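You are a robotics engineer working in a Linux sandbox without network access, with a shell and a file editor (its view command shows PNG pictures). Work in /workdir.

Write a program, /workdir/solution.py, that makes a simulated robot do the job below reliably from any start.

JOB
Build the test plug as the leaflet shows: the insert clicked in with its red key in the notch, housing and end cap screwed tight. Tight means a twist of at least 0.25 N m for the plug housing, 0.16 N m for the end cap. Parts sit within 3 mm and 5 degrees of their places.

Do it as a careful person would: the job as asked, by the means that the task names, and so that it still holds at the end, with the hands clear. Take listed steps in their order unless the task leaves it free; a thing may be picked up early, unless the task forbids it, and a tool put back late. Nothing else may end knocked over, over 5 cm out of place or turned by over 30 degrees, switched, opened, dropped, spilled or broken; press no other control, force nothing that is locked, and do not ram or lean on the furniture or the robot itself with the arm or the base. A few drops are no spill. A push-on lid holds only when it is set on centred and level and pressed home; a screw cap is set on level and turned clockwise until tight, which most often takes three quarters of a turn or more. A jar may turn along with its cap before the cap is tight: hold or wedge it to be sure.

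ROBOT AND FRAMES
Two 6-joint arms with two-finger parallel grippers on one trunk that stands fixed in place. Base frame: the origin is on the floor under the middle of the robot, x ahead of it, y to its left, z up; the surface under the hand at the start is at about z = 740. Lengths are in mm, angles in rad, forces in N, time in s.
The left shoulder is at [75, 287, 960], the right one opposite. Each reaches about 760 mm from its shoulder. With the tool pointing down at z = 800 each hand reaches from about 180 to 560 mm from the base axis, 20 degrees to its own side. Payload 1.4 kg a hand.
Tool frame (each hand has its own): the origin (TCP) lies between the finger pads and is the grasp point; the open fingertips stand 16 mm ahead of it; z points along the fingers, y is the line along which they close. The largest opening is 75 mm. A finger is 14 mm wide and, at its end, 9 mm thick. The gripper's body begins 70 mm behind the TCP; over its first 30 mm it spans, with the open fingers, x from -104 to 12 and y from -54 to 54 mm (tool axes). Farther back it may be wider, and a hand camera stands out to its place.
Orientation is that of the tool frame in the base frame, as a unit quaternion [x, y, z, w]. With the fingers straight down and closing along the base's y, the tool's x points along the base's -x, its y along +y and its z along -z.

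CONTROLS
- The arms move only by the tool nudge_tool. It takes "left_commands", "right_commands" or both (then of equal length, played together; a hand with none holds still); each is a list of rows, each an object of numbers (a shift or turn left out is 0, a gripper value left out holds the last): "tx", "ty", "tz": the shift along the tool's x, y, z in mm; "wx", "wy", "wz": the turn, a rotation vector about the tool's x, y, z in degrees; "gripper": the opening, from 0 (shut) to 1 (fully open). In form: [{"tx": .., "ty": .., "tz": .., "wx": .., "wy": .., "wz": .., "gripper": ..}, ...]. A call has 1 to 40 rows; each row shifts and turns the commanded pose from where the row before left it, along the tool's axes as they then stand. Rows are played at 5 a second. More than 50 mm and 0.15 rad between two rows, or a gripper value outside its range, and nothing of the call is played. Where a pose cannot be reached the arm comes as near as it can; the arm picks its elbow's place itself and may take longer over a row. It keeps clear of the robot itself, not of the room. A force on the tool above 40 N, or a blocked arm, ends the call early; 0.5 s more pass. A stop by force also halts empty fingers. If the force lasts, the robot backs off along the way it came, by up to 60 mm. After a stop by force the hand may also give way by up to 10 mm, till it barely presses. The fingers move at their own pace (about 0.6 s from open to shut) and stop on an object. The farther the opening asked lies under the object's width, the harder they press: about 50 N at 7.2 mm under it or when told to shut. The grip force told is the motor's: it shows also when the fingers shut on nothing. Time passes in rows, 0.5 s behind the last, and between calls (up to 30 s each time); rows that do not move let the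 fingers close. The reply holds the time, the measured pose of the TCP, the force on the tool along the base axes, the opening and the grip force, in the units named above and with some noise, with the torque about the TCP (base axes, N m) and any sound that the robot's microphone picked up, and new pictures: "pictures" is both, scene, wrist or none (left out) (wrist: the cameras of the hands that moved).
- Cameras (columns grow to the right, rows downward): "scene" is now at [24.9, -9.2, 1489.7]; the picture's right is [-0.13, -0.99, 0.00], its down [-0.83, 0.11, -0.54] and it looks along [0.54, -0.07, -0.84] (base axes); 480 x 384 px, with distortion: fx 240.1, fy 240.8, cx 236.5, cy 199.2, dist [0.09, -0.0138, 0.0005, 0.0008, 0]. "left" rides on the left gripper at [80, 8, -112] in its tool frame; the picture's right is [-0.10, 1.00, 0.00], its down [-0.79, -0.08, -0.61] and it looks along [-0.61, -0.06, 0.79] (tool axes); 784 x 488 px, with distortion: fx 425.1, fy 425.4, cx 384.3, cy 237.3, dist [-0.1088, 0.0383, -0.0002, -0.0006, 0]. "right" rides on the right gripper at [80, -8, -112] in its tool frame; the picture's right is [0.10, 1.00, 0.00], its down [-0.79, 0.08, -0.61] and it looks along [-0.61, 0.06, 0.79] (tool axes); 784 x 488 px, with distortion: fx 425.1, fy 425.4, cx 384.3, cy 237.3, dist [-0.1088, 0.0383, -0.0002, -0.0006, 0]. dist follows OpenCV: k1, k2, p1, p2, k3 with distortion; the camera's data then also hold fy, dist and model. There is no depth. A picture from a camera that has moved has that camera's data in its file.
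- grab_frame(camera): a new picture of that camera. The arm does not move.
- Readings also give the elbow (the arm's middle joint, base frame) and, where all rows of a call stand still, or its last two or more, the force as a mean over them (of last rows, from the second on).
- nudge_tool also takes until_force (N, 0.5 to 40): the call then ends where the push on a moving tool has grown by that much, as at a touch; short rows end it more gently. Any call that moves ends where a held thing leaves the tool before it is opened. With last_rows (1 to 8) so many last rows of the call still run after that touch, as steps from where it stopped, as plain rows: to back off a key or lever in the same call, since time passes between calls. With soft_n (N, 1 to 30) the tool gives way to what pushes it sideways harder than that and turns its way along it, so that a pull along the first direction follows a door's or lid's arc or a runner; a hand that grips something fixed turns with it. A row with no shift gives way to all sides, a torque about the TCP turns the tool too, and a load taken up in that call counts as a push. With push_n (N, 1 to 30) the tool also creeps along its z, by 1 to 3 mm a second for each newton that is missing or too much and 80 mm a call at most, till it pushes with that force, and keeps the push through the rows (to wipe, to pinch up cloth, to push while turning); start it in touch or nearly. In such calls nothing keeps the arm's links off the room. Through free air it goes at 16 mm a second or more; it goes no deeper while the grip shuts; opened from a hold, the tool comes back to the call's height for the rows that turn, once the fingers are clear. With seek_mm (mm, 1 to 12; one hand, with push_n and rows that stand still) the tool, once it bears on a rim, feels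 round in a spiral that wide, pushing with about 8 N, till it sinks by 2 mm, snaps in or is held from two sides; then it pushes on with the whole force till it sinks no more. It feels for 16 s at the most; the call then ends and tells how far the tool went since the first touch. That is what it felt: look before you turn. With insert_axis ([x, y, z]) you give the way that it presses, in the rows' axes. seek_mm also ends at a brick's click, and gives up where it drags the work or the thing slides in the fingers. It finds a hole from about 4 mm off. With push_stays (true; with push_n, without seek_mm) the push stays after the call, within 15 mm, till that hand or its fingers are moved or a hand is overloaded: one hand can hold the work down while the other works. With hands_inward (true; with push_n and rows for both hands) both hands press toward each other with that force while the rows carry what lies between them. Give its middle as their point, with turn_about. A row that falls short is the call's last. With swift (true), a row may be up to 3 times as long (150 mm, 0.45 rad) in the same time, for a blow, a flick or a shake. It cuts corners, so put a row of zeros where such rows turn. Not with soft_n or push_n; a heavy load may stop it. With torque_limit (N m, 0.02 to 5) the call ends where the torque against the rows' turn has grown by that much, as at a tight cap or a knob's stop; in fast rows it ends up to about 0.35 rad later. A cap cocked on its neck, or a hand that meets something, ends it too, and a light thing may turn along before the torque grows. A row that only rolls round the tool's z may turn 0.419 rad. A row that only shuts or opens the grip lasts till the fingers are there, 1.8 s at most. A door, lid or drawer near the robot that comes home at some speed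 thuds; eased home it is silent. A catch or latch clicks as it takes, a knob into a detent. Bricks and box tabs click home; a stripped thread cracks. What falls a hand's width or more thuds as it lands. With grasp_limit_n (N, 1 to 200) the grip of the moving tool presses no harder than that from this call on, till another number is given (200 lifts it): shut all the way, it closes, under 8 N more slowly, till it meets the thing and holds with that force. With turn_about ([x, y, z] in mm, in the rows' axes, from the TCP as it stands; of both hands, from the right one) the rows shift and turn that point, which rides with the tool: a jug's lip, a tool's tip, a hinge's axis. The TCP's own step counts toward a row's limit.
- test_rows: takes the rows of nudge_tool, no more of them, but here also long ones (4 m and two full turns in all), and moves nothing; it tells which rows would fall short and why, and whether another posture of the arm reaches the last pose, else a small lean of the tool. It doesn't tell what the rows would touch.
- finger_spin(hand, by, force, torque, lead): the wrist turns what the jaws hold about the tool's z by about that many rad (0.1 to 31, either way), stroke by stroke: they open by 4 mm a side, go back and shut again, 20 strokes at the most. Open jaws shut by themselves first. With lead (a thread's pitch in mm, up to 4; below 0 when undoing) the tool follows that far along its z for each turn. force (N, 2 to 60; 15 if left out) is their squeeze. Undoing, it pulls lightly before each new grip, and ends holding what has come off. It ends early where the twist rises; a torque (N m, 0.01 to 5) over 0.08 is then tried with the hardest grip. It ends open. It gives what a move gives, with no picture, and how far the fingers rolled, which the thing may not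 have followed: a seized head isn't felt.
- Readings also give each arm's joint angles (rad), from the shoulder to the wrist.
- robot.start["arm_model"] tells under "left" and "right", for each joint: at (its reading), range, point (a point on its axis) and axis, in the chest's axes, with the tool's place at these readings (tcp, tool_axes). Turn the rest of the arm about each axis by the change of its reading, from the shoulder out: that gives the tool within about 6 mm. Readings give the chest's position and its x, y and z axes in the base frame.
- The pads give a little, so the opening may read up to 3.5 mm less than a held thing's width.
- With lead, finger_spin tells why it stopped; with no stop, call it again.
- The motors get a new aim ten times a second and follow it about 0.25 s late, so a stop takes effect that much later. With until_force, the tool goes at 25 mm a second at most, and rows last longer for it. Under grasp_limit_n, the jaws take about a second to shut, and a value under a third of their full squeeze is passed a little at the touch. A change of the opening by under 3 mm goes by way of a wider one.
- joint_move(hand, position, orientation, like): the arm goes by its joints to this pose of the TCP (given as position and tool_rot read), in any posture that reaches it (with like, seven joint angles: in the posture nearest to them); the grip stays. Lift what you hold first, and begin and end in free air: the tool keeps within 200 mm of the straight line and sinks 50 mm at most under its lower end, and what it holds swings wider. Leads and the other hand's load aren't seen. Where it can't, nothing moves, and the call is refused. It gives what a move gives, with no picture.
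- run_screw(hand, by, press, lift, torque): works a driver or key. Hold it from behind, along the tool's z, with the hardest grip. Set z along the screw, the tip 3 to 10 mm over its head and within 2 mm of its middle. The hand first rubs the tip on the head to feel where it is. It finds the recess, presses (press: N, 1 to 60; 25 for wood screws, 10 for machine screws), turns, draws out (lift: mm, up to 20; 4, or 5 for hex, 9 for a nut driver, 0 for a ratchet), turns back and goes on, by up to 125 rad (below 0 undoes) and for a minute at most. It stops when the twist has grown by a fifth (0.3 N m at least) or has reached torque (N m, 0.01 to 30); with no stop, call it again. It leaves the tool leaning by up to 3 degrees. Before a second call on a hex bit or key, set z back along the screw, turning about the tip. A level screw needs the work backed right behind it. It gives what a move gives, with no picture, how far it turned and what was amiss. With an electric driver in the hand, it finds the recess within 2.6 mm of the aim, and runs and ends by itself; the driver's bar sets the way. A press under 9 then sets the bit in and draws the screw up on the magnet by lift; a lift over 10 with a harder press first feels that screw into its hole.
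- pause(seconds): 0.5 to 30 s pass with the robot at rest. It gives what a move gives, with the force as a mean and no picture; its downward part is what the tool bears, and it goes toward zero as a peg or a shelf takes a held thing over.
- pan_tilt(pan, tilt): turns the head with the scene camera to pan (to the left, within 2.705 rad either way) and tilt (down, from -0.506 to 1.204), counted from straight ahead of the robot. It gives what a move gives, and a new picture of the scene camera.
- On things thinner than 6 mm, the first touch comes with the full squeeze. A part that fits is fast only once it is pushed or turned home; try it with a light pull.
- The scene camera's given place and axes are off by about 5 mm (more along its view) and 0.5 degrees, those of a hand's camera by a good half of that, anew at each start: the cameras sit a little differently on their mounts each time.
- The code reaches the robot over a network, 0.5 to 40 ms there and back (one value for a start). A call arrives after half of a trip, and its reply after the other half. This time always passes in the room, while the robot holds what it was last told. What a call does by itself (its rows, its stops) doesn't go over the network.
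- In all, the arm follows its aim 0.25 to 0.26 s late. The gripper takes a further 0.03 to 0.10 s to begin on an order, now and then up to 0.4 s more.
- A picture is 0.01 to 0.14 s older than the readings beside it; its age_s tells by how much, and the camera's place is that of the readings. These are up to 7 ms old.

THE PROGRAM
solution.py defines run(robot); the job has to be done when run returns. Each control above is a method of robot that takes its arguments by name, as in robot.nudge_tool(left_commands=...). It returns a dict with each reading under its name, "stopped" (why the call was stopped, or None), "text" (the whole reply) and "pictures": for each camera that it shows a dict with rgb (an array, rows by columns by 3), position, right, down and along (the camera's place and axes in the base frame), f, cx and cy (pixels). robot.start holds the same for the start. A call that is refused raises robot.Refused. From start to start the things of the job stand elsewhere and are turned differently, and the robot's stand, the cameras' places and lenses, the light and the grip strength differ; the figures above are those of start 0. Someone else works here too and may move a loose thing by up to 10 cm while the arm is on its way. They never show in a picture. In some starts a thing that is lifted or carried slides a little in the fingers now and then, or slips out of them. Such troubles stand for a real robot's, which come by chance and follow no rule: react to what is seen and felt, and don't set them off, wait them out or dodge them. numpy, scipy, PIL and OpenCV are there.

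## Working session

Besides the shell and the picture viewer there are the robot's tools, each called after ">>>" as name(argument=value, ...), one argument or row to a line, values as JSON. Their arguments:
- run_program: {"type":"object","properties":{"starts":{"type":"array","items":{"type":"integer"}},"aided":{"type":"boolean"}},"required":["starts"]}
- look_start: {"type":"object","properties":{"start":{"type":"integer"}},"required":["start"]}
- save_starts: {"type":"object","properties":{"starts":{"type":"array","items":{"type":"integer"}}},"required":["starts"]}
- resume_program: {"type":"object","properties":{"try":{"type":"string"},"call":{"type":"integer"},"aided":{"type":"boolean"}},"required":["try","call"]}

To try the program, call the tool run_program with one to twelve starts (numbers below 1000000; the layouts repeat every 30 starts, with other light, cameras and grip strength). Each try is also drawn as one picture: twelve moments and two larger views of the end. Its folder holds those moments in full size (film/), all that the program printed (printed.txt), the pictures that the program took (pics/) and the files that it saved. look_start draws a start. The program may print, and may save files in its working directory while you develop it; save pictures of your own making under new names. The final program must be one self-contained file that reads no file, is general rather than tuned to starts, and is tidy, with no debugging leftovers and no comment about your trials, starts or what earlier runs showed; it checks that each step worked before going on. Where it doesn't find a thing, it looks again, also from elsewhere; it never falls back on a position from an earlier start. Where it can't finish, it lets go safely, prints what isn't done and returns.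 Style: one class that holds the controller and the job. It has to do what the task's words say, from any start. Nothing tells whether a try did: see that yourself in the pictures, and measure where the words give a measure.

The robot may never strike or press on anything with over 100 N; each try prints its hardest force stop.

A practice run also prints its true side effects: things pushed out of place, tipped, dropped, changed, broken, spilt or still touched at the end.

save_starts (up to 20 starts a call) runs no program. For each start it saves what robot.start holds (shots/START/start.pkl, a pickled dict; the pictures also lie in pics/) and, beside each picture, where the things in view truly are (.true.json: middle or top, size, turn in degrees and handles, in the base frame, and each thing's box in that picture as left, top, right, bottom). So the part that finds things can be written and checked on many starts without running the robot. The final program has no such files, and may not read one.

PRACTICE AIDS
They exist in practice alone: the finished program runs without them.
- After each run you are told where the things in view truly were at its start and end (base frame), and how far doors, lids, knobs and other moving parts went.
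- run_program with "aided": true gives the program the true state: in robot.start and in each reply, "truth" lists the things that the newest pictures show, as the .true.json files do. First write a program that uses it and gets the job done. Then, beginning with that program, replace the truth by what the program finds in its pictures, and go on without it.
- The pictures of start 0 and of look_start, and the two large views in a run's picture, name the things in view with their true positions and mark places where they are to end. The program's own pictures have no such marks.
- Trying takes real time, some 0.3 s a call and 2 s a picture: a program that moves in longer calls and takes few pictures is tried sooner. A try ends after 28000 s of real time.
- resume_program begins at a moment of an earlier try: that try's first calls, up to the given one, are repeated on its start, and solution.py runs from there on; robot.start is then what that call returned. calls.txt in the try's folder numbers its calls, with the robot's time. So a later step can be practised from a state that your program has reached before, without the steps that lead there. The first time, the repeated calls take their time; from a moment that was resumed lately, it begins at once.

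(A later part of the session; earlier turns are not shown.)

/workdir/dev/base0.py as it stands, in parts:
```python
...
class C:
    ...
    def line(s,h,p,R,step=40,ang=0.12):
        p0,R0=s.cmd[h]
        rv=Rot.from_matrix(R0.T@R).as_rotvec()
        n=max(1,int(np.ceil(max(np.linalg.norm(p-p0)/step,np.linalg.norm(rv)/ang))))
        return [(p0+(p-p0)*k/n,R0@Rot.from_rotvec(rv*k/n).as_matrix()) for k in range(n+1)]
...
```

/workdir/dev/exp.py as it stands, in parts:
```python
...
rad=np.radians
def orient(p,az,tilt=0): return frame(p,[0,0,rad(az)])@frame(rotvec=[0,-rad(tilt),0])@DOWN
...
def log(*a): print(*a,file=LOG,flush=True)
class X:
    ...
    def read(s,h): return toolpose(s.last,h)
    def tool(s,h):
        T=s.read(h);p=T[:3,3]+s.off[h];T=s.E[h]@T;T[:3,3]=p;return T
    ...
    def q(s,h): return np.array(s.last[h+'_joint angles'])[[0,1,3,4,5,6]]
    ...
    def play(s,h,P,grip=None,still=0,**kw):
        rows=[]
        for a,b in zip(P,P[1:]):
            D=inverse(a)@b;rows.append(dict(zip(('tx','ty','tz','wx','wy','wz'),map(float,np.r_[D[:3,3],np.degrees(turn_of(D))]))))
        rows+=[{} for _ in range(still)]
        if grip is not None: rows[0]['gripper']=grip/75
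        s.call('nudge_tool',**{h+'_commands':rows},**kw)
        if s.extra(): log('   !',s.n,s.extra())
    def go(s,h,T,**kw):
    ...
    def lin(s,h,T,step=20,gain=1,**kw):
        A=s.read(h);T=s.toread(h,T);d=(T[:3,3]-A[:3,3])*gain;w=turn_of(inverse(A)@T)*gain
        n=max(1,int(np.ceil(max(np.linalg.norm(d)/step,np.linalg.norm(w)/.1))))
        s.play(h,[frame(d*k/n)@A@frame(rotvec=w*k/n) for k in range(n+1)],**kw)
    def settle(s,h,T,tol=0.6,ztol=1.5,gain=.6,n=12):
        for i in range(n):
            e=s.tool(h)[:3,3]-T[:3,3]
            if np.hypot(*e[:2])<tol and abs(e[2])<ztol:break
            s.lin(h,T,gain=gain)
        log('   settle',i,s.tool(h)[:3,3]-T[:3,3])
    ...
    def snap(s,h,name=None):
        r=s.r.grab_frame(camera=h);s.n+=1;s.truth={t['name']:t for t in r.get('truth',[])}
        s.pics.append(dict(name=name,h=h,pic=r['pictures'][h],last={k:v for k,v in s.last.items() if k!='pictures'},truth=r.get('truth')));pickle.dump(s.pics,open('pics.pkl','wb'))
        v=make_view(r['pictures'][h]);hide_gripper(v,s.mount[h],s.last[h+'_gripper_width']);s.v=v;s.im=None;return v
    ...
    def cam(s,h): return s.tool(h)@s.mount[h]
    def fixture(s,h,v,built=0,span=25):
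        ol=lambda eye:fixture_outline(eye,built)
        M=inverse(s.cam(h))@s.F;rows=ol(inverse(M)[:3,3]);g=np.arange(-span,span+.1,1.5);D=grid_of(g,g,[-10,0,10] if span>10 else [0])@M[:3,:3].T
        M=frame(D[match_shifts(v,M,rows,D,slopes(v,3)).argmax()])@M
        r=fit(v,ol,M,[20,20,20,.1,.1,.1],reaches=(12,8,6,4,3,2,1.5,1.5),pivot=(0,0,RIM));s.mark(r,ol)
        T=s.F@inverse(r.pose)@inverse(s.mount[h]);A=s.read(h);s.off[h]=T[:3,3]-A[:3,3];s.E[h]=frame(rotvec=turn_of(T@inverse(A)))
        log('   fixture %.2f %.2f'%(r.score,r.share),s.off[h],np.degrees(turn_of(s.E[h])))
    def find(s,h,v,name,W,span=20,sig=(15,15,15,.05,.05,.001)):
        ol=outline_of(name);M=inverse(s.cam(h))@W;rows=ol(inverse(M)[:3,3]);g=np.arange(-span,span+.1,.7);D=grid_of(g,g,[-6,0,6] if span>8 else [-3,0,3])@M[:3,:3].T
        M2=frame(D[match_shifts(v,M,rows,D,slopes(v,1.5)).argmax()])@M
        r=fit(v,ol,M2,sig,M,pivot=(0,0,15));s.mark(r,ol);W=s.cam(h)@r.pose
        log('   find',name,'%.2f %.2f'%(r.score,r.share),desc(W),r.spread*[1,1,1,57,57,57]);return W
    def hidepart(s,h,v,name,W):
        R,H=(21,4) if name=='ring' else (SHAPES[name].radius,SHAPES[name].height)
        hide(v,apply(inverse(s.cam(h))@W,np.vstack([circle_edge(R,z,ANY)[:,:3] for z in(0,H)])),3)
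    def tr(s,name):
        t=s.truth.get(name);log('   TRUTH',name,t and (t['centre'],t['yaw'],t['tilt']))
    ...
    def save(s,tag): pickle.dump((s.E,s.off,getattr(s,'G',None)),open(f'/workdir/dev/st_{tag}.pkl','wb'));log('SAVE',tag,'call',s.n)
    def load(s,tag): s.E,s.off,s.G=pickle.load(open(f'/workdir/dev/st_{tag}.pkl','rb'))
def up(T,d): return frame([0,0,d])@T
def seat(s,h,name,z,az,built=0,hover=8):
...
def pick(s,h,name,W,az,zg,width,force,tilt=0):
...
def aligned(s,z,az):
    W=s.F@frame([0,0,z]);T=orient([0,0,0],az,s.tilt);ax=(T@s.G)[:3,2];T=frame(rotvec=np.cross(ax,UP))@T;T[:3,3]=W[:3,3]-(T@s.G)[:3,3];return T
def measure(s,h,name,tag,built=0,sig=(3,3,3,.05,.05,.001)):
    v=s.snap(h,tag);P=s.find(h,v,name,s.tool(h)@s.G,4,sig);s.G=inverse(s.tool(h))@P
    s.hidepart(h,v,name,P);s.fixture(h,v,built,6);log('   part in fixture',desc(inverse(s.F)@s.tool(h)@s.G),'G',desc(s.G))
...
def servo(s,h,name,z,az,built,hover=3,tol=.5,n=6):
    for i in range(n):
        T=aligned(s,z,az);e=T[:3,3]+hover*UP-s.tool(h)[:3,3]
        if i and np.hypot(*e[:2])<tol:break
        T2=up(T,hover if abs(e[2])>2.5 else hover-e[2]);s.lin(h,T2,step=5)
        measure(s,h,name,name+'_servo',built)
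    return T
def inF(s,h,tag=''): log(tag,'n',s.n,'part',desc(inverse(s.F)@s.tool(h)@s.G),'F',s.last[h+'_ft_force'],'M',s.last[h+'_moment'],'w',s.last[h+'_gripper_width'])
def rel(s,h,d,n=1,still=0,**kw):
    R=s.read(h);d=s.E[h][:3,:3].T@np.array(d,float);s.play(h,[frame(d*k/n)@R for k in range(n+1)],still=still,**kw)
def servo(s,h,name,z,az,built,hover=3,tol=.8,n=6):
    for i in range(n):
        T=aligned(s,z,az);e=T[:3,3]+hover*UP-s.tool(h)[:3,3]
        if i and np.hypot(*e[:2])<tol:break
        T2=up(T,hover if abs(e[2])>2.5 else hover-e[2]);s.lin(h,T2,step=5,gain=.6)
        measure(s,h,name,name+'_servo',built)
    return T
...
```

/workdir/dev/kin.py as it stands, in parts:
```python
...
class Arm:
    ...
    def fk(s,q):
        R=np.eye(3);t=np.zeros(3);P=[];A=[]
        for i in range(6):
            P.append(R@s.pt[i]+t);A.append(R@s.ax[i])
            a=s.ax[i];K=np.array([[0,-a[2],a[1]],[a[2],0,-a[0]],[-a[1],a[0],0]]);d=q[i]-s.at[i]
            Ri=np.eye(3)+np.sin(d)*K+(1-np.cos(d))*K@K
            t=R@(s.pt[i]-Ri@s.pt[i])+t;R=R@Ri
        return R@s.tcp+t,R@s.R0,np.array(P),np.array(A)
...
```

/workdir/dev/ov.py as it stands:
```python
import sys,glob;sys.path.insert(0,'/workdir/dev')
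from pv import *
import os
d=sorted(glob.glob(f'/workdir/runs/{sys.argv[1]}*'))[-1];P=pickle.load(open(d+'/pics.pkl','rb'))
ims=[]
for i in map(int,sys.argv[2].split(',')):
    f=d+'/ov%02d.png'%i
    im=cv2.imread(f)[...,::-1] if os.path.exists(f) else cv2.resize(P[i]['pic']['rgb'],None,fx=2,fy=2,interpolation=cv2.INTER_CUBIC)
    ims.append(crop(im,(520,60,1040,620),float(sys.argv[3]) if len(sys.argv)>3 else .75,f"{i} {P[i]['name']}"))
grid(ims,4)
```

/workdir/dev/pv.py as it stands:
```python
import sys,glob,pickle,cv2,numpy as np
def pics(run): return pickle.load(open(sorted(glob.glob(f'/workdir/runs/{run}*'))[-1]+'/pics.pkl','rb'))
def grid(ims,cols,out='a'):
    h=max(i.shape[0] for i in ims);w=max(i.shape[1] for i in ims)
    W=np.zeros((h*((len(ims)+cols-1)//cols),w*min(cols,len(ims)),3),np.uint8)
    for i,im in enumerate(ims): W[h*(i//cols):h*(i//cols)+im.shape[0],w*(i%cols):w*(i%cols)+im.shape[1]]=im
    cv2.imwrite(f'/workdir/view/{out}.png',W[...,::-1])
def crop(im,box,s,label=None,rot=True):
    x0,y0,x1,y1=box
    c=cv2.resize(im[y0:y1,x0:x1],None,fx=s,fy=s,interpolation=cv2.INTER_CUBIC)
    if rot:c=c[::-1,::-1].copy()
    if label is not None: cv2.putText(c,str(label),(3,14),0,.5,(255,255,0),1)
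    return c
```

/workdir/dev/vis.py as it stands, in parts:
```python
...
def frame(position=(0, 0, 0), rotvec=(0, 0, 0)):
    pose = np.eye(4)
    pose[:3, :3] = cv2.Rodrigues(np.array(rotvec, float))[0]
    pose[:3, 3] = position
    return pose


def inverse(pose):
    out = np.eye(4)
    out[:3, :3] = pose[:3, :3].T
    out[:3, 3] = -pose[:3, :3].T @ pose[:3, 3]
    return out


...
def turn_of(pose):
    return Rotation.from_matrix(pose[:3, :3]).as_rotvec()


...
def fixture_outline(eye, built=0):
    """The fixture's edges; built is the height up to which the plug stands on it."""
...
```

```bash
cd /workdir; grep -v -e '  fixture' $(ls -d runs/* | tail -1)/out.txt; python3 dev/ov.py 015 0,4,5,6,8,-5,-4,-2
```

```text
   grip 45.7 0.1
   TRUTH contact insert ([317.0, -34.0, 817.0], -135.0, 0)
   find sleeve 0.72 1.00 [ 245.57 -212.23  738.48] tilt [0.   1.38] [0.22 0.12 0.57 0.41 0.4  0.06]
   settle 3 [-0.45  0.4  -0.07]
   settle 5 [ 0.25 -0.3   0.03]
   find sleeve 0.59 1.00 [ 243.72 -210.59  739.61] tilt [-1.08  0.49] [0.22 0.12 0.38 0.32 0.42 0.06]
   grip 23.5 55.7
   find sleeve 0.46 0.68 [ 244.02 -213.67  835.65] tilt [-0.15  3.14] [0.29 0.17 0.51 0.42 0.59 0.06]
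   G [ 1.85  2.56 24.96] tilt [ 1.32 -0.6 ]
   G [ 1.17  0.06 26.68] tilt [-0.25  1.62]
   TRUTH spacer sleeve ([244.0, -210.0, 848.0], -63.0, 0)
   find sleeve 0.53 0.65 [317.78 -35.17 853.65] tilt [-1.29 -3.38] [0.26 0.12 0.47 0.45 0.48 0.06]
   part in fixture [ -3.75   0.31 111.41] tilt [-2.5  2.8] G [ 2.19  0.06 24.55] tilt [ 1.83 -0.85]
   find sleeve 0.56 0.66 [315.64 -34.79 846.75] tilt [0.51 0.63] [0.23 0.12 0.42 0.4  0.38 0.06]
   part in fixture [  2.5   -0.3  103.63] tilt [ 0.16 -0.46] G [ 2.18 -0.   24.67] tilt [ 1.39 -0.24]
   TRUTH spacer sleeve ([317.0, -31.0, 855.0], -63.0, 1)
   find sleeve 0.56 0.66 [318.95 -33.18 846.94] tilt [-0.48 -0.25] [0.22 0.12 0.42 0.41 0.37 0.06]
   part in fixture [  2.39  -1.08 103.75] tilt [0.2  0.22] G [ 2.31  0.01 24.34] tilt [ 1.88 -0.39]
   find sleeve 0.58 0.65 [315.47 -35.1  844.93] tilt [0.64 0.14] [0.23 0.11 0.42 0.4  0.39 0.06]
   part in fixture [  2.15   0.69 101.62] tilt [-0.21 -0.28] G [ 2.28  0.04 24.49] tilt [ 1.58 -0.78]
   find sleeve 0.61 0.65 [317.97 -34.68 845.07] tilt [ 0.17 -0.13] [0.22 0.11 0.42 0.38 0.36 0.06]
   part in fixture [  1.02   0.24 101.71] tilt [-0.25 -0.09] G [ 2.23  0.05 24.53] tilt [ 1.66 -0.8 ]
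   find sleeve 0.58 0.66 [318.   -35.62 844.65] tilt [0.25 0.31] [0.23 0.13 0.42 0.41 0.38 0.06]
   part in fixture [  0.16   0.22 101.58] tilt [ 0.03 -0.5 ] G [ 2.18  0.07 24.68] tilt [ 1.4  -0.43]
   TRUTH spacer sleeve ([318.0, -33.0, 853.0], -63.0, 2)
SAVE sleeve_over call 198
 n 199 part [ -0.42  -1.52 100.06] tilt [ 0.05 -0.08] F [0.8, 1.6, 1.4] M [-0.05, 0.04, -0.05] w 23.5
 n 200 part [ 0.15 -0.91 96.08] tilt [ 0.02 -0.49] F [0.2, 0.5, 0.4] M [-0.05, 0.03, -0.04] w 23.5
 n 201 part [ 1.46 -1.45 94.97] tilt [ 0.09 -0.4 ] F [1.5, 0.9, 6.8] M [-0.11, 0.09, 0.05] w 23.5
 n 202 part [ 0.32 -1.76 95.27] tilt [-0.02 -0.17] F [1.9, 3.5, 6.3] M [-0.13, 0.03, -0.02] w 23.5
 n 203 part [-0.03 -1.69 94.87] tilt [-0.02 -0.17] F [1.2, 1.0, 7.5] M [-0.18, 0.02, -0.03] w 23.5
 n 204 part [-0.18 -1.55 94.67] tilt [-0.02 -0.17] F [2.6, 3.4, 10.8] M [-0.23, 0.07, -0.03] w 23.5
   TRUTH spacer sleeve ([320.0, -33.0, 847.0], -63.0, 1)
   grip 44.3 0.1
   TRUTH spacer sleeve ([320.0, -33.0, 847.0], -63.0, 1)
   TRUTH spacer sleeve ([318.0, -35.0, 841.0], -63.0, 0)
SAVE sleeve_done call 215
```

View /workdir/view/a.png

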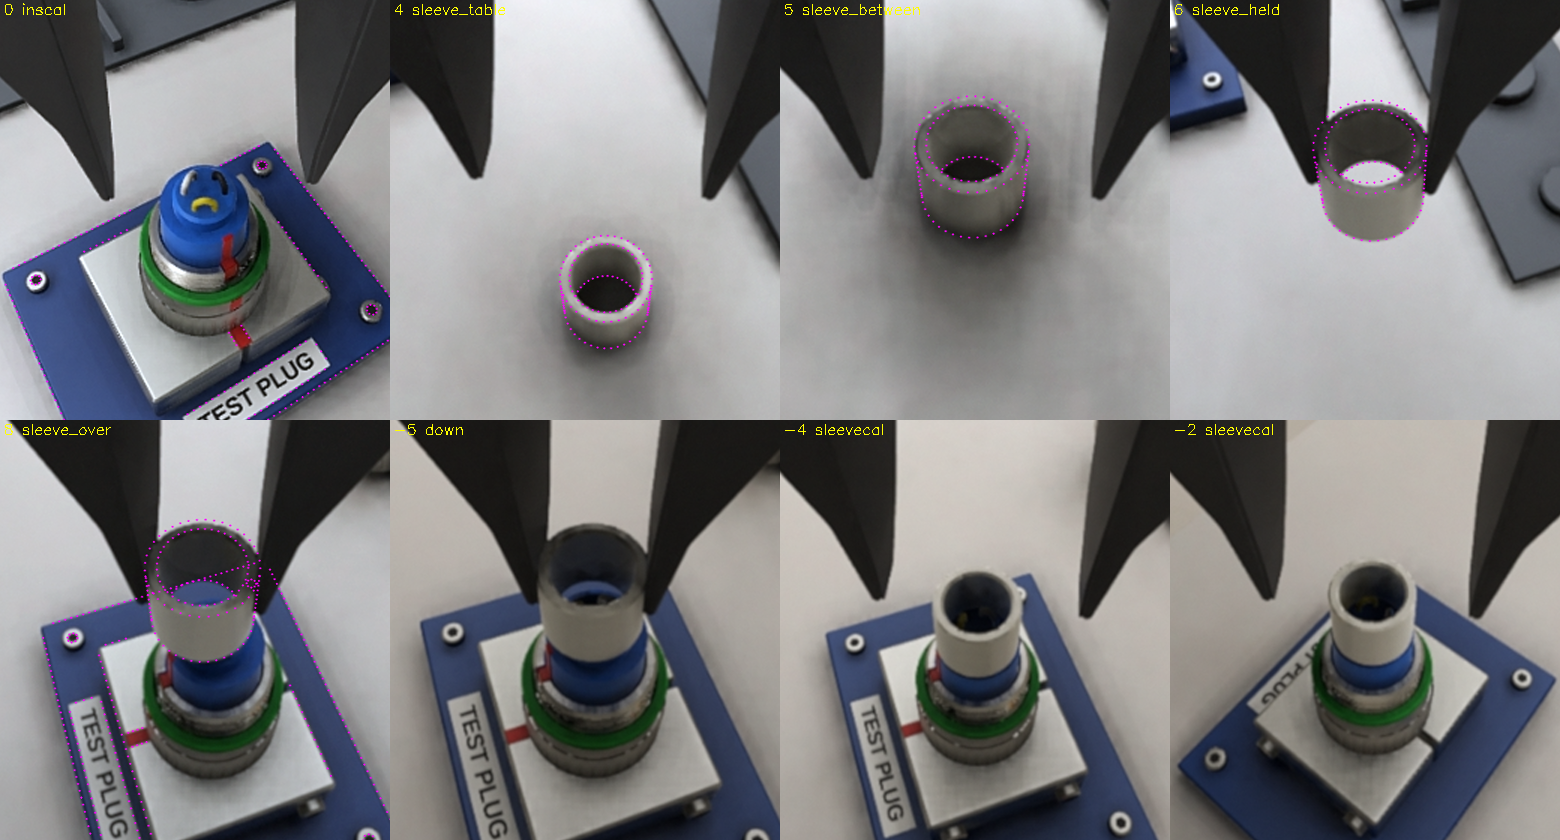

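```bash
cd /workdir
cat > solution.py <<'EOF'
exec(open('/workdir/dev/exp.py').read())
def run(robot):
    s=X(robot,1,frame([318.2,-35.5,743.3],[0,0,rad(135)]));s.load('sleeve_over');s.tilt=0;h='right';s.n=198
    for d in ([0,0,0],[1,0,0],[-4,0,0],[0,3,0],[-2,-3,0]):
        T=frame(d)@aligned(s,98,20);s.lin(h,up(T,6));s.settle(h,up(T,0),.7,3);inF(s,h,'start')
        t=s.last['t']
        s.play(h,[],still=10,push_n=8,seek_mm=4);inF(s,h,'seek %.1f'%(s.last['t']-t));s.snap(h,'seek');s.tr('spacer sleeve')
        rel(s,h,[0,0,25],4)
EOF
```

```text
(no output)
```

>>> resume_program(
  try="015_start1",
  call=198,
  aided=true,
)

```text
start 1: the program ran to its end; ended at 314 s after 44 calls; force stops 0; side effects: plug sleeve is still touched; picture: runs/016_start1/film.png
truly, at the start (base frame, mm): sealing ring middle [422.0, -170.0, 757.0], turned -137.0 degrees; spacer sleeve middle [245.0, -207.0, 751.0], turned -64.0 degrees; contact insert middle [398.0, 104.0, 765.0], turned -14.0 degrees; plug housing middle [493.0, -42.0, 776.0], turned -113.0 degrees; end cap middle [337.0, -300.0, 755.0], turned -128.0 degrees; leaflet middle [500.0, -370.0, 873.0], turned -138.0 degrees; peg board middle [422.0, -170.0, 747.0], turned -137.0 degrees
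truly, at the end (base frame, mm): sealing ring middle [318.0, -35.0, 804.0], turned -110.0 degrees; spacer sleeve middle [319.0, -35.0, 844.0], turned -62.0 degrees; contact insert middle [317.0, -34.0, 817.0], turned -135.0 degrees; plug housing middle [493.0, -42.0, 776.0], turned -113.0 degrees; peg board middle [422.0, -170.0, 747.0], turned -137.0 degrees; leaflet middle [500.0, -370.0, 873.0], turned -138.0 degrees
```

```bash
cd /workdir; grep -v -e '  fixture' $(ls -d runs/* | tail -1)/out.txt
```

```text
   settle 2 [-0.42 -0.19  1.06]
start n 201 part [ 0.09  0.39 99.05] tilt [0.18 0.1 ] F [1.5, 1.5, -0.6] M [0.03, 0.01, 0.0] w 23.7
   ! 202 ['the right tool went since the first touch: [-0.5, 0.3, -0.1]']
seek 18.2 n 202 part [ 1.95 -0.63 93.72] tilt [-0.03  0.97] F [-0.9, -0.8, 10.4] M [-0.18, 0.1, -0.02] w 23.7
   TRUTH spacer sleeve ([320.0, -33.0, 847.0], -63.0, 1)
   settle 0 [-0.62  0.11  2.56]
start n 205 part [ -0.16  -0.17 100.58] tilt [-0.07 -0.43] F [-2.4, -1.2, -1.7] M [0.06, -0.01, 0.01] w 23.7
   ! 206 ['the right tool went since the first touch: [0.4, 0.1, -0.2]']
seek 17.8 n 206 part [ 1.89 -0.72 92.72] tilt [-0.73 -0.93] F [-3.4, -4.7, 10.3] M [-0.04, 0.12, -0.07] w 23.7
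   TRUTH spacer sleeve ([320.0, -33.0, 847.0], -63.0, 2)
   settle 10 [0.28 0.51 0.76]
start n 219 part [ 2.99  2.23 98.75] tilt [0.02 0.08] F [-2.0, -1.1, 0.4] M [-0.04, -0.05, 0.02] w 23.7
   ! 220 ['the right tool went since the first touch: [-0.2, 0.2, -0.1]']
seek 17.8 n 220 part [ 5.47 -0.69 93.24] tilt [0.47 0.31] F [-2.4, -3.2, 9.7] M [-0.19, 0.12, -0.05] w 23.5
   TRUTH spacer sleeve ([318.0, -32.0, 847.0], -63.0, 2)
   settle 11 [-0.52  0.51  1.46]
start n 235 part [ 2.94 -2.1  99.46] tilt [-0.21 -0.04] F [-2.9, -2.4, 3.2] M [0.03, -0.02, 0.08] w 23.5
   ! 236 ['the right tool went since the first touch: [0.3, -0.1, -0.3]']
seek 16.9 n 236 part [ 2.84 -3.47 98.6 ] tilt [ 0.09 -0.82] F [-0.4, -0.2, 10.8] M [-0.07, 0.08, -0.01] w 23.5
   TRUTH spacer sleeve ([321.0, -29.0, 852.0], -63.0, 3)
   settle 0 [-0.32  0.21 -2.54]
start n 239 part [-0.6   4.14 95.51] tilt [ 0.62 -1.22] F [5.4, 6.0, 0.2] M [-0.01, 0.09, -0.04] w 23.5
   ! 240 ['the right tool went since the first touch: [0.2, 0.3, -0.2]']
seek 17.9 n 240 part [ 0.81  2.05 87.76] tilt [ 0.13 -0.15] F [0.0, -0.3, 8.9] M [-0.03, 0.09, -0.05] w 23.5
   TRUTH spacer sleeve ([318.0, -35.0, 841.0], -62.0, 1)
```

```bash
cd /workdir
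cat > solution.py <<'EOF'
exec(open('/workdir/dev/exp.py').read())
def run(robot):
    s=X(robot,1,frame([318.2,-35.5,743.3],[0,0,rad(135)]));s.load('sleeve_done');s.tilt=0;h='right';s.n=215
    T0=orient([318,-36,895],20);s.go(h,T0);a=s.arm[h];rng=np.random.default_rng(0)
    D=[];dl=np.array([.004,.006,.01,.007,.004,.005]);u=np.zeros(6)
    def jac():
        p,R,P,A=a.fk(s.q(h));return np.vstack([np.cross(A,p-P).T,A.T])
    def rec(tag,dc,want,pic):
        vis=None
        if pic:
            v=s.snap(h,tag);s.pics=[];ol=lambda eye:fixture_outline(eye,108)
            r=fit(v,ol,inverse(s.cam(h))@s.F,[20,20,20,.1,.1,.1],reaches=(12,8,6,4,3,2,1.5,1.5),pivot=(0,0,RIM));vis=s.F@inverse(r.pose)@inverse(s.mount[h])
        D.append(dict(tag=tag,t=s.last['t'],dc=dc,want=want,read=s.read(h),q=s.q(h),f=s.last[h+'_ft_force'],m=s.last[h+'_moment'],vis=vis,J=jac(),u=u.copy()))
    R0=s.read(h);rec('0',np.zeros(6),R0,True)
    for mode,rows,still in (('plain',1,0),('comp',1,0),('comp2',1,2)):
      for i in range(40):
        if i%2==0: T=frame(rng.uniform(-1,1,3)*[3,3,4])@R0
        A=s.read(h);J=jac();q0=s.q(h);dq=np.linalg.solve(J,np.r_[T[:3,3]-A[:3,3],turn_of(T@inverse(A))])
        dc=dq if mode=='plain' else dq+dl*np.clip(dq/.0015,-1,1)-u
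        d=J@dc;B=frame(rotvec=d[3:])@A;B[:3,3]=A[:3,3]+d[:3]
        s.play(h,[A,B],still=still);u=np.clip(u+dc-(s.q(h)-q0),-dl,dl)
        rec(mode,dc,T,mode=='comp')
    pickle.dump(D,open('D.pkl','wb'))
EOF
cat > dev/plant3.py <<'EOF'
import sys,glob,pickle,numpy as np,cv2
np.set_printoptions(precision=2,suppress=True,linewidth=150)
D=pickle.load(open(sorted(glob.glob('/workdir/runs/*/D.pkl'))[-1],'rb'))
for m in sorted({d['tag'] for d in D}-{'0'}):
    E=np.array([d['read'][:3,3]-d['want'][:3,3] for d in D if d['tag']==m]);print(m,'1st',np.sqrt((E[::2]**2).mean(0)),'2nd',np.sqrt((E[1::2]**2).mean(0)))
V=np.array([d['vis'][:3,3]-d['read'][:3,3] for d in D if d['vis'] is not None]);print('vis-read',V.std(0))
c=np.cumsum([d['dc'] for d in D],0);q=np.array([d['q'] for d in D]);q-=q[0];e=c-q;e-=e.mean(0)
tau=np.array([d['J'].T@np.r_[np.array(d['f'])/1000,d['m']] for d in D]);dq=np.diff(q,axis=0,prepend=0)
im=np.full((800,1500,3),255,np.uint8)
for j in range(6):
    k=np.polyfit(e[:,j],tau[:,j],1);print(j,'kp',k,'res',np.std(tau[:,j]-np.polyval(k,e[:,j])),'e+',1000*e[dq[:,j]>.0025,j].mean(),1000*e[dq[:,j]>.0025,j].std(),'e-',1000*e[dq[:,j]<-.0025,j].mean(),1000*e[dq[:,j]<-.0025,j].std())
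    x0=125+250*j;cv2.line(im,(x0,0),(x0,800),(200,200,200));cv2.line(im,(0,200),(1500,200),(200,200,200));cv2.line(im,(0,600),(1500,600),(200,200,200))
    for i,d in enumerate(D):
        col={'plain':(0,0,0),'comp':(255,0,0)}.get(d['tag'],(0,0,255))
        cv2.circle(im,(int(x0+e[i,j]*7000),int(200-dq[i,j]*7000)),2,col,-1);cv2.circle(im,(int(x0+e[i,j]*7000),int(600-tau[i,j]/np.abs(tau[:,j]).max()*180)),2,col,-1)
cv2.imwrite('/workdir/view/a.png',im)
EOF
```

```text
(no output)
```

>>> resume_program(
  try="015_start1",
  call=215,
  aided=true,
)

```text
start 1: the program ran to its end; ended at 332 s after 162 calls; force stops 0; side effects: none; picture: runs/017_start1/film.png
truly, at the start (base frame, mm): sealing ring middle [422.0, -170.0, 757.0], turned -137.0 degrees; spacer sleeve middle [245.0, -207.0, 751.0], turned -64.0 degrees; contact insert middle [398.0, 104.0, 765.0], turned -14.0 degrees; plug housing middle [493.0, -42.0, 776.0], turned -113.0 degrees; end cap middle [337.0, -300.0, 755.0], turned -128.0 degrees; leaflet middle [500.0, -370.0, 873.0], turned -138.0 degrees; peg board middle [422.0, -170.0, 747.0], turned -137.0 degrees
truly, at the end (base frame, mm): sealing ring middle [318.0, -35.0, 804.0], turned -110.0 degrees; spacer sleeve middle [318.0, -35.0, 841.0], turned -63.0 degrees; contact insert middle [317.0, -34.0, 817.0], turned -135.0 degrees; plug housing middle [493.0, -42.0, 776.0], turned -113.0 degrees; end cap middle [337.0, -300.0, 755.0], turned -128.0 degrees; peg board middle [422.0, -170.0, 747.0], turned -137.0 degrees; leaflet middle [500.0, -370.0, 873.0], turned -138.0 degrees
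```

```bash
cd /workdir; python3 dev/plant3.py
```

```text
comp 1st [1.82 1.59 2.29] 2nd [1.78 1.84 1.91]
comp2 1st [1.73 1.49 2.49] 2nd [1.2  1.15 1.46]
plain 1st [1.   1.09 2.52] 2nd [0.71 0.67 1.41]
vis-read [ 4.36 11.15  9.72]
0 kp [-25.64   0.01] res 0.2414862629708009 e+ 2.381907325295931 1.792760954262951 e- -1.308143573654463 2.0548057691007298
1 kp [ 1.55 -0.01] res 0.466540749307486 e+ 4.001278404109828 10.41178556639398 e- -4.338813306508969 9.548652755580536
2 kp [-7.77 -0.12] res 1.0963185825071426 e+ 3.8326691772451276 13.803032777530387 e- 0.4075329422451328 13.692729097198452
3 kp [ 1.4 -0.1] res 0.8036894055135139 e+ 1.9009218154113492 4.34113026415031 e- -2.6104200582675867 5.141929722112046
4 kp [ 2.09 -0.01] res 0.10119547244767543 e+ 0.8888625556659324 2.1891995991223037 e- -0.9096338224035516 2.341434699549842
5 kp [-3.58  0.02] res 0.07633360199980237 e+ 2.3859227704226713 2.288577445328501 e- -2.859451264334536 2.885410915924865
```

View /workdir/view/a.png

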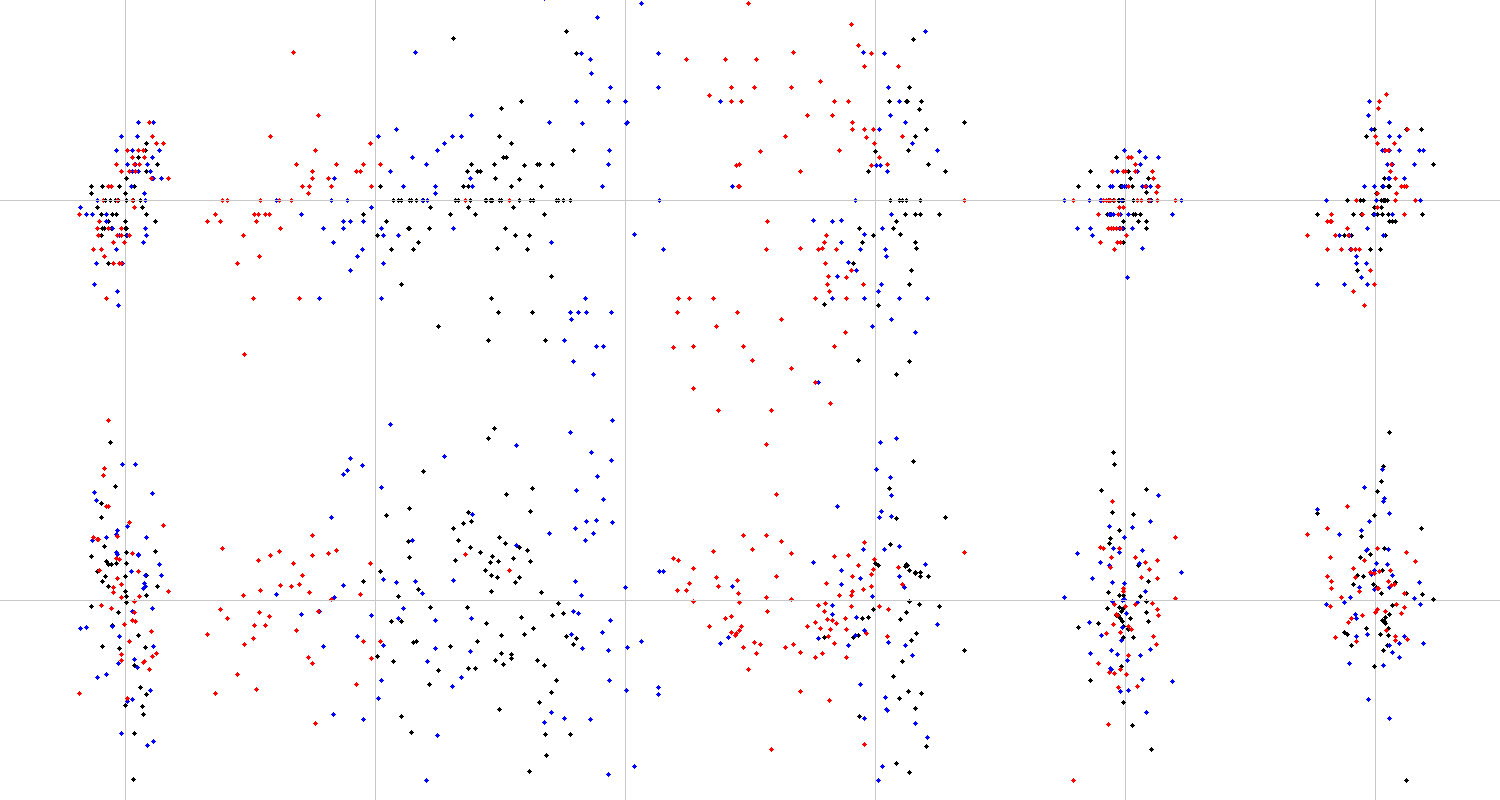

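```bash
cd /workdir
cat >> dev/exp.py <<'EOF'
def wiggle(s,h,d,r,n=6,turns=1,still=0,**kw):
    R=s.read(h);d=np.array(d,float);N=n*turns
    P=[R]+[frame(d*min(1,k/3)+(r*np.array([np.cos(2*np.pi*k/n),np.sin(2*np.pi*k/n),0]) if k<=N else 0))@R for k in range(1,N+2)]
    s.play(h,P,still=still,**kw)
EOF
cat > solution.py <<'EOF'
exec(open('/workdir/dev/exp.py').read())
def run(robot):
    s=X(robot,1,frame([318.2,-35.5,743.3],[0,0,rad(135)]));s.load('sleeve_over');s.tilt=0;h='right';s.n=198
    s.G=frame([-1.7,0,2.8])@s.G
    def err(): return (s.tool(h)@s.G)[:3,3]-s.F[:3,3]
    def fix():
        v=s.snap(h,'w');s.pics=[];s.hidepart(h,v,'sleeve',s.tool(h)@s.G);s.fixture(h,v,98,5)
    rng=np.random.default_rng(1)
    for k in range(9):
        r=[1.5,2.5,3.5][k%3];b=rng.normal(0,.7,2);log('TRIAL',r,b)
        T=frame([*b,0])@aligned(s,98,20);s.lin(h,up(T,4));s.lin(h,up(T,2));fix()
        for i in range(14):
            e=err();log('    ',e,np.round(s.last[h+'_ft_force']))
            if e[2]<89: log('IN',i);break
            wiggle(s,h,[*(-.7*(e[:2]-b)),-4 if i<4 else -1],r)
            if i>=3 and i%2: fix()
        s.snap(h);s.tr('spacer sleeve');rel(s,h,[0,0,25],4)
EOF
```

```text
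(no output)
```

>>> resume_program(
  try="015_start1",
  call=198,
  aided=true,
)

```text
start 1: the program ran to its end; ended at 378 s after 148 calls; force stops 0; side effects: plug sleeve is still touched; picture: runs/018_start1/film.png
truly, at the start (base frame, mm): sealing ring middle [422.0, -170.0, 757.0], turned -137.0 degrees; spacer sleeve middle [245.0, -207.0, 751.0], turned -64.0 degrees; contact insert middle [398.0, 104.0, 765.0], turned -14.0 degrees; plug housing middle [493.0, -42.0, 776.0], turned -113.0 degrees; end cap middle [337.0, -300.0, 755.0], turned -128.0 degrees; leaflet middle [500.0, -370.0, 873.0], turned -138.0 degrees; peg board middle [422.0, -170.0, 747.0], turned -137.0 degrees
truly, at the end (base frame, mm): sealing ring middle [318.0, -35.0, 804.0], turned -110.0 degrees; spacer sleeve middle [317.0, -36.0, 856.0], turned -61.0 degrees; contact insert middle [317.0, -34.0, 817.0], turned -135.0 degrees; plug housing middle [493.0, -42.0, 776.0], turned -113.0 degrees; end cap middle [337.0, -300.0, 755.0], turned -128.0 degrees; peg board middle [422.0, -170.0, 747.0], turned -137.0 degrees; leaflet middle [500.0, -370.0, 873.0], turned -138.0 degrees
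```

```bash
cd /workdir; grep -v -e '  fixture' $(ls -d runs/* | tail -1)/out.txt
```

```text
TRIAL 1.5 [0.24 0.58]
     [  1.18   0.02 100.13] [6. 5. 0.]
     [ 1.38 -0.98 96.43] [ 1.  1. -0.]
     [ 1.13 -0.31 94.12] [-0. -1.  0.]
     [ 0.37  0.65 91.32] [-0. -0.  0.]
     [ 0.49  1.23 92.06] [2. 2. 2.]
     [ 1.09  0.53 91.66] [ 1. -0.  3.]
     [ 0.5   1.16 92.16] [ 1. -1.  2.]
     [ 0.65  1.07 92.16] [1. 1. 4.]
     [ 0.43  1.23 92.19] [ 0. -0.  4.]
     [ 0.37  1.19 92.19] [1. 0. 4.]
     [ 0.38  1.17 92.23] [2. 1. 6.]
     [ 0.53  0.88 92.13] [3. 2. 6.]
     [ 0.33  1.21 92.24] [ 0. -0.  6.]
     [-0.28  1.67 92.34] [1. 1. 6.]
   TRUTH spacer sleeve ([319.0, -33.0, 847.0], -63.0, 2)
TRIAL 2.5 [ 0.23 -0.91]
     [ 0.67 -0.39 99.74] [-1.  0.  1.]
     [ 0.91  0.5  94.84] [2. 2. 0.]
     [-0.48 -1.55 90.54] [ 0.  0. -1.]
     [-0.19 -1.47 86.74] [-0. -0. -0.]
IN 3
   TRUTH spacer sleeve ([319.0, -35.0, 842.0], -63.0, 2)
TRIAL 3.5 [0.63 0.31]
     [  0.91  -0.89 100.9 ] [-1. -1.  0.]
     [ 2.22  1.79 98.19] [2. 1. 1.]
     [ 2.32  1.83 97.89] [1. 0. 3.]
     [ 2.16  2.02 97.78] [2. 2. 6.]
     [ 2.46  1.04 97.72] [0. 1. 6.]
     [-1.48 -1.79 86.92] [1. 2. 2.]
IN 5
   TRUTH spacer sleeve ([317.0, -36.0, 842.0], -62.0, 2)
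TRIAL 1.5 [-0.38  0.41]
     [ 0.21 -0.46 99.52] [1. 0. 0.]
     [-1.22 -0.78 95.03] [0. 0. 0.]
     [-0.77 -0.84 91.23] [0. 0. 1.]
     [-1.31 -0.7  90.53] [-1. -1.  1.]
     [-1.38 -0.64 90.47] [ 0. -2.  3.]
     [-1.33 -0.7  90.37] [ 0. -0.  3.]
     [-1.25 -0.79 90.17] [-0. -2.  4.]
     [-1.2  -0.85 90.08] [-0. -1.  4.]
     [-1.3  -0.91 89.76] [ 0. -1.  4.]
     [-0.99 -1.24 86.17] [-1. -2.  3.]
IN 9
   TRUTH spacer sleeve ([318.0, -35.0, 841.0], -61.0, 2)
TRIAL 2.5 [0.26 0.21]
     [-1.65  0.59 97.89] [ 3.  2. -0.]
     [ 1.05  0.49 96.28] [3. 4. 0.]
     [ 0.45  0.59 92.78] [0. 2. 0.]
     [ 0.79  0.75 92.28] [2. 0. 2.]
     [-0.09  1.46 92.24] [2. 1. 3.]
     [ 0.2   1.09 92.24] [0. 1. 4.]
     [-0.17  1.38 92.21] [0. 0. 5.]
     [-0.48  1.44 92.31] [2. 3. 4.]
     [-0.24  1.34 92.21] [-0.  0.  5.]
     [-0.31  1.45 92.41] [1. 3. 5.]
     [-0.25  1.24 92.2 ] [2. 2. 6.]
     [ 0.08  0.84 91.91] [ 0. -0.  7.]
     [-0.28  1.01 92.19] [3. 4. 7.]
     [-0.2   0.55 91.69] [1. 1. 8.]
   TRUTH spacer sleeve ([319.0, -33.0, 847.0], -61.0, 2)
TRIAL 3.5 [0.02 0.38]
     [ 3.17 -1.45 98.63] [-1. -1.  0.]
     [ 1.02  1.04 94.23] [1. 2. 1.]
     [-0.63  0.38 91.73] [3. 3. 0.]
     [ 0.08 -1.27 90.03] [1. 1. 2.]
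     [-1.09 -1.62 86.46] [5. 3. 1.]
IN 4
   TRUTH spacer sleeve ([318.0, -35.0, 842.0], -61.0, 2)
TRIAL 1.5 [-0.52 -0.11]
     [ -2.17   1.72 100.9 ] [1. 2. 0.]
     [-1.47 -0.48 97.2 ] [ 0. -0. -0.]
     [ 0.37  1.01 95.79] [-0.  0.  1.]
     [-1.52  0.28 91.19] [4. 3. 0.]
     [-0.6  -1.42 87.31] [2. 2. 1.]
IN 4
   TRUTH spacer sleeve ([318.0, -35.0, 843.0], -61.0, 2)
TRIAL 2.5 [-0.34  0.42]
     [  2.19   1.81 102.82] [0. 0. 0.]
     [ 0.04 -0.19 96.72] [2. 4. 0.]
     [-1.86  1.34 92.82] [ 1.  1. -0.]
     [-0.91  0.74 91.82] [0. 1. 2.]
     [-1.91  1.28 91.96] [-0.  1.  4.]
     [-1.12  0.74 91.96] [0. 1. 3.]
     [-2.01  1.38 91.86] [2. 3. 5.]
     [-2.37  1.22 91.66] [-1. -1.  4.]
     [-1.84  1.34 91.85] [-1.  1.  5.]
     [-2.21  1.84 91.65] [-4. -3.  6.]
     [-1.77  1.31 91.82] [2. 3. 7.]
     [-1.79  1.02 91.72] [-1.  0.  7.]
     [-1.71  1.32 91.84] [0. 1. 7.]
     [-1.78  1.32 92.15] [3. 4. 8.]
   TRUTH spacer sleeve ([318.0, -33.0, 847.0], -61.0, 1)
TRIAL 3.5 [ 0.03 -0.2 ]
     [ 2.24 -2.39 98.98] [ 3.  2. -0.]
     [ 0.79 -0.36 96.67] [ 1.  2. -0.]
     [ 1.19  0.21 93.97] [ 1. -1.  1.]
     [-0.41 -0.39 91.37] [-2. -2.  1.]
     [-0.54  0.77 91.92] [4. 4. 3.]
     [-1.    0.86 91.62] [2. 3. 5.]
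     [-0.81  0.78 91.94] [2. 2. 4.]
     [-0.58  0.38 91.84] [2. 3. 5.]
     [-0.9   0.71 91.97] [0. 1. 5.]
     [-0.85 -1.79 86.78] [1. 2. 2.]
IN 9
   TRUTH spacer sleeve ([318.0, -36.0, 841.0], -61.0, 2)
```

```bash
cd /workdir
cat > solution.py <<'EOF'
exec(open('/workdir/dev/exp.py').read())
def run(robot):
    s=X(robot,1,frame([318.2,-35.5,743.3],[0,0,rad(135)]));s.load('sleeve_done');s.tilt=0;h='right';s.n=215
    s.go(h,orient([380,-100,900],-60))
    W=frame([493,-42,746])
    for az in (-75,-40):
        s.go(h,orient([475,-42,850],az)@frame([15,0,0]));s.snap(h,'hou');W=s.find(h,s.v,'housing',W);s.tr('plug housing')
    pick(s,h,'housing',W,-65,32,65,200);s.tr('plug housing')
    T=seat(s,h,'housing',110,-20,110);s.tr('plug housing')
    T=servo(s,h,'housing',110,-20,110);s.tr('plug housing')
    s.save('housing_over')
    for i in range(9):
        e=(s.tool(h)@s.G)[:3,3]-s.F[:3,3]
        rel(s,h,[*(-.6*e[:2]),-7],2);inF(s,h)
        if i%2==0: measure(s,h,'housing','hdown',110);s.tr('plug housing')
    s.save('housing_on')
EOF
```

```text
(no output)
```

>>> resume_program(
  try="015_start1",
  call=215,
  aided=true,
)

```text
start 1: the program ran to its end; ended at 276 s after 70 calls; force stops 0; side effects: none; picture: runs/019_start1/film.png
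truly, at the start (base frame, mm): sealing ring middle [422.0, -170.0, 757.0], turned -137.0 degrees; spacer sleeve middle [245.0, -207.0, 751.0], turned -64.0 degrees; contact insert middle [398.0, 104.0, 765.0], turned -14.0 degrees; plug housing middle [493.0, -42.0, 776.0], turned -113.0 degrees; end cap middle [337.0, -300.0, 755.0], turned -128.0 degrees; leaflet middle [500.0, -370.0, 873.0], turned -138.0 degrees; peg board middle [422.0, -170.0, 747.0], turned -137.0 degrees
truly, at the end (base frame, mm): sealing ring middle [318.0, -35.0, 804.0], turned -110.0 degrees; spacer sleeve middle [318.0, -35.0, 841.0], turned -63.0 degrees; contact insert middle [317.0, -34.0, 817.0], turned -135.0 degrees; plug housing middle [493.0, -42.0, 776.0], turned -113.0 degrees; peg board middle [422.0, -170.0, 747.0], turned -137.0 degrees
```

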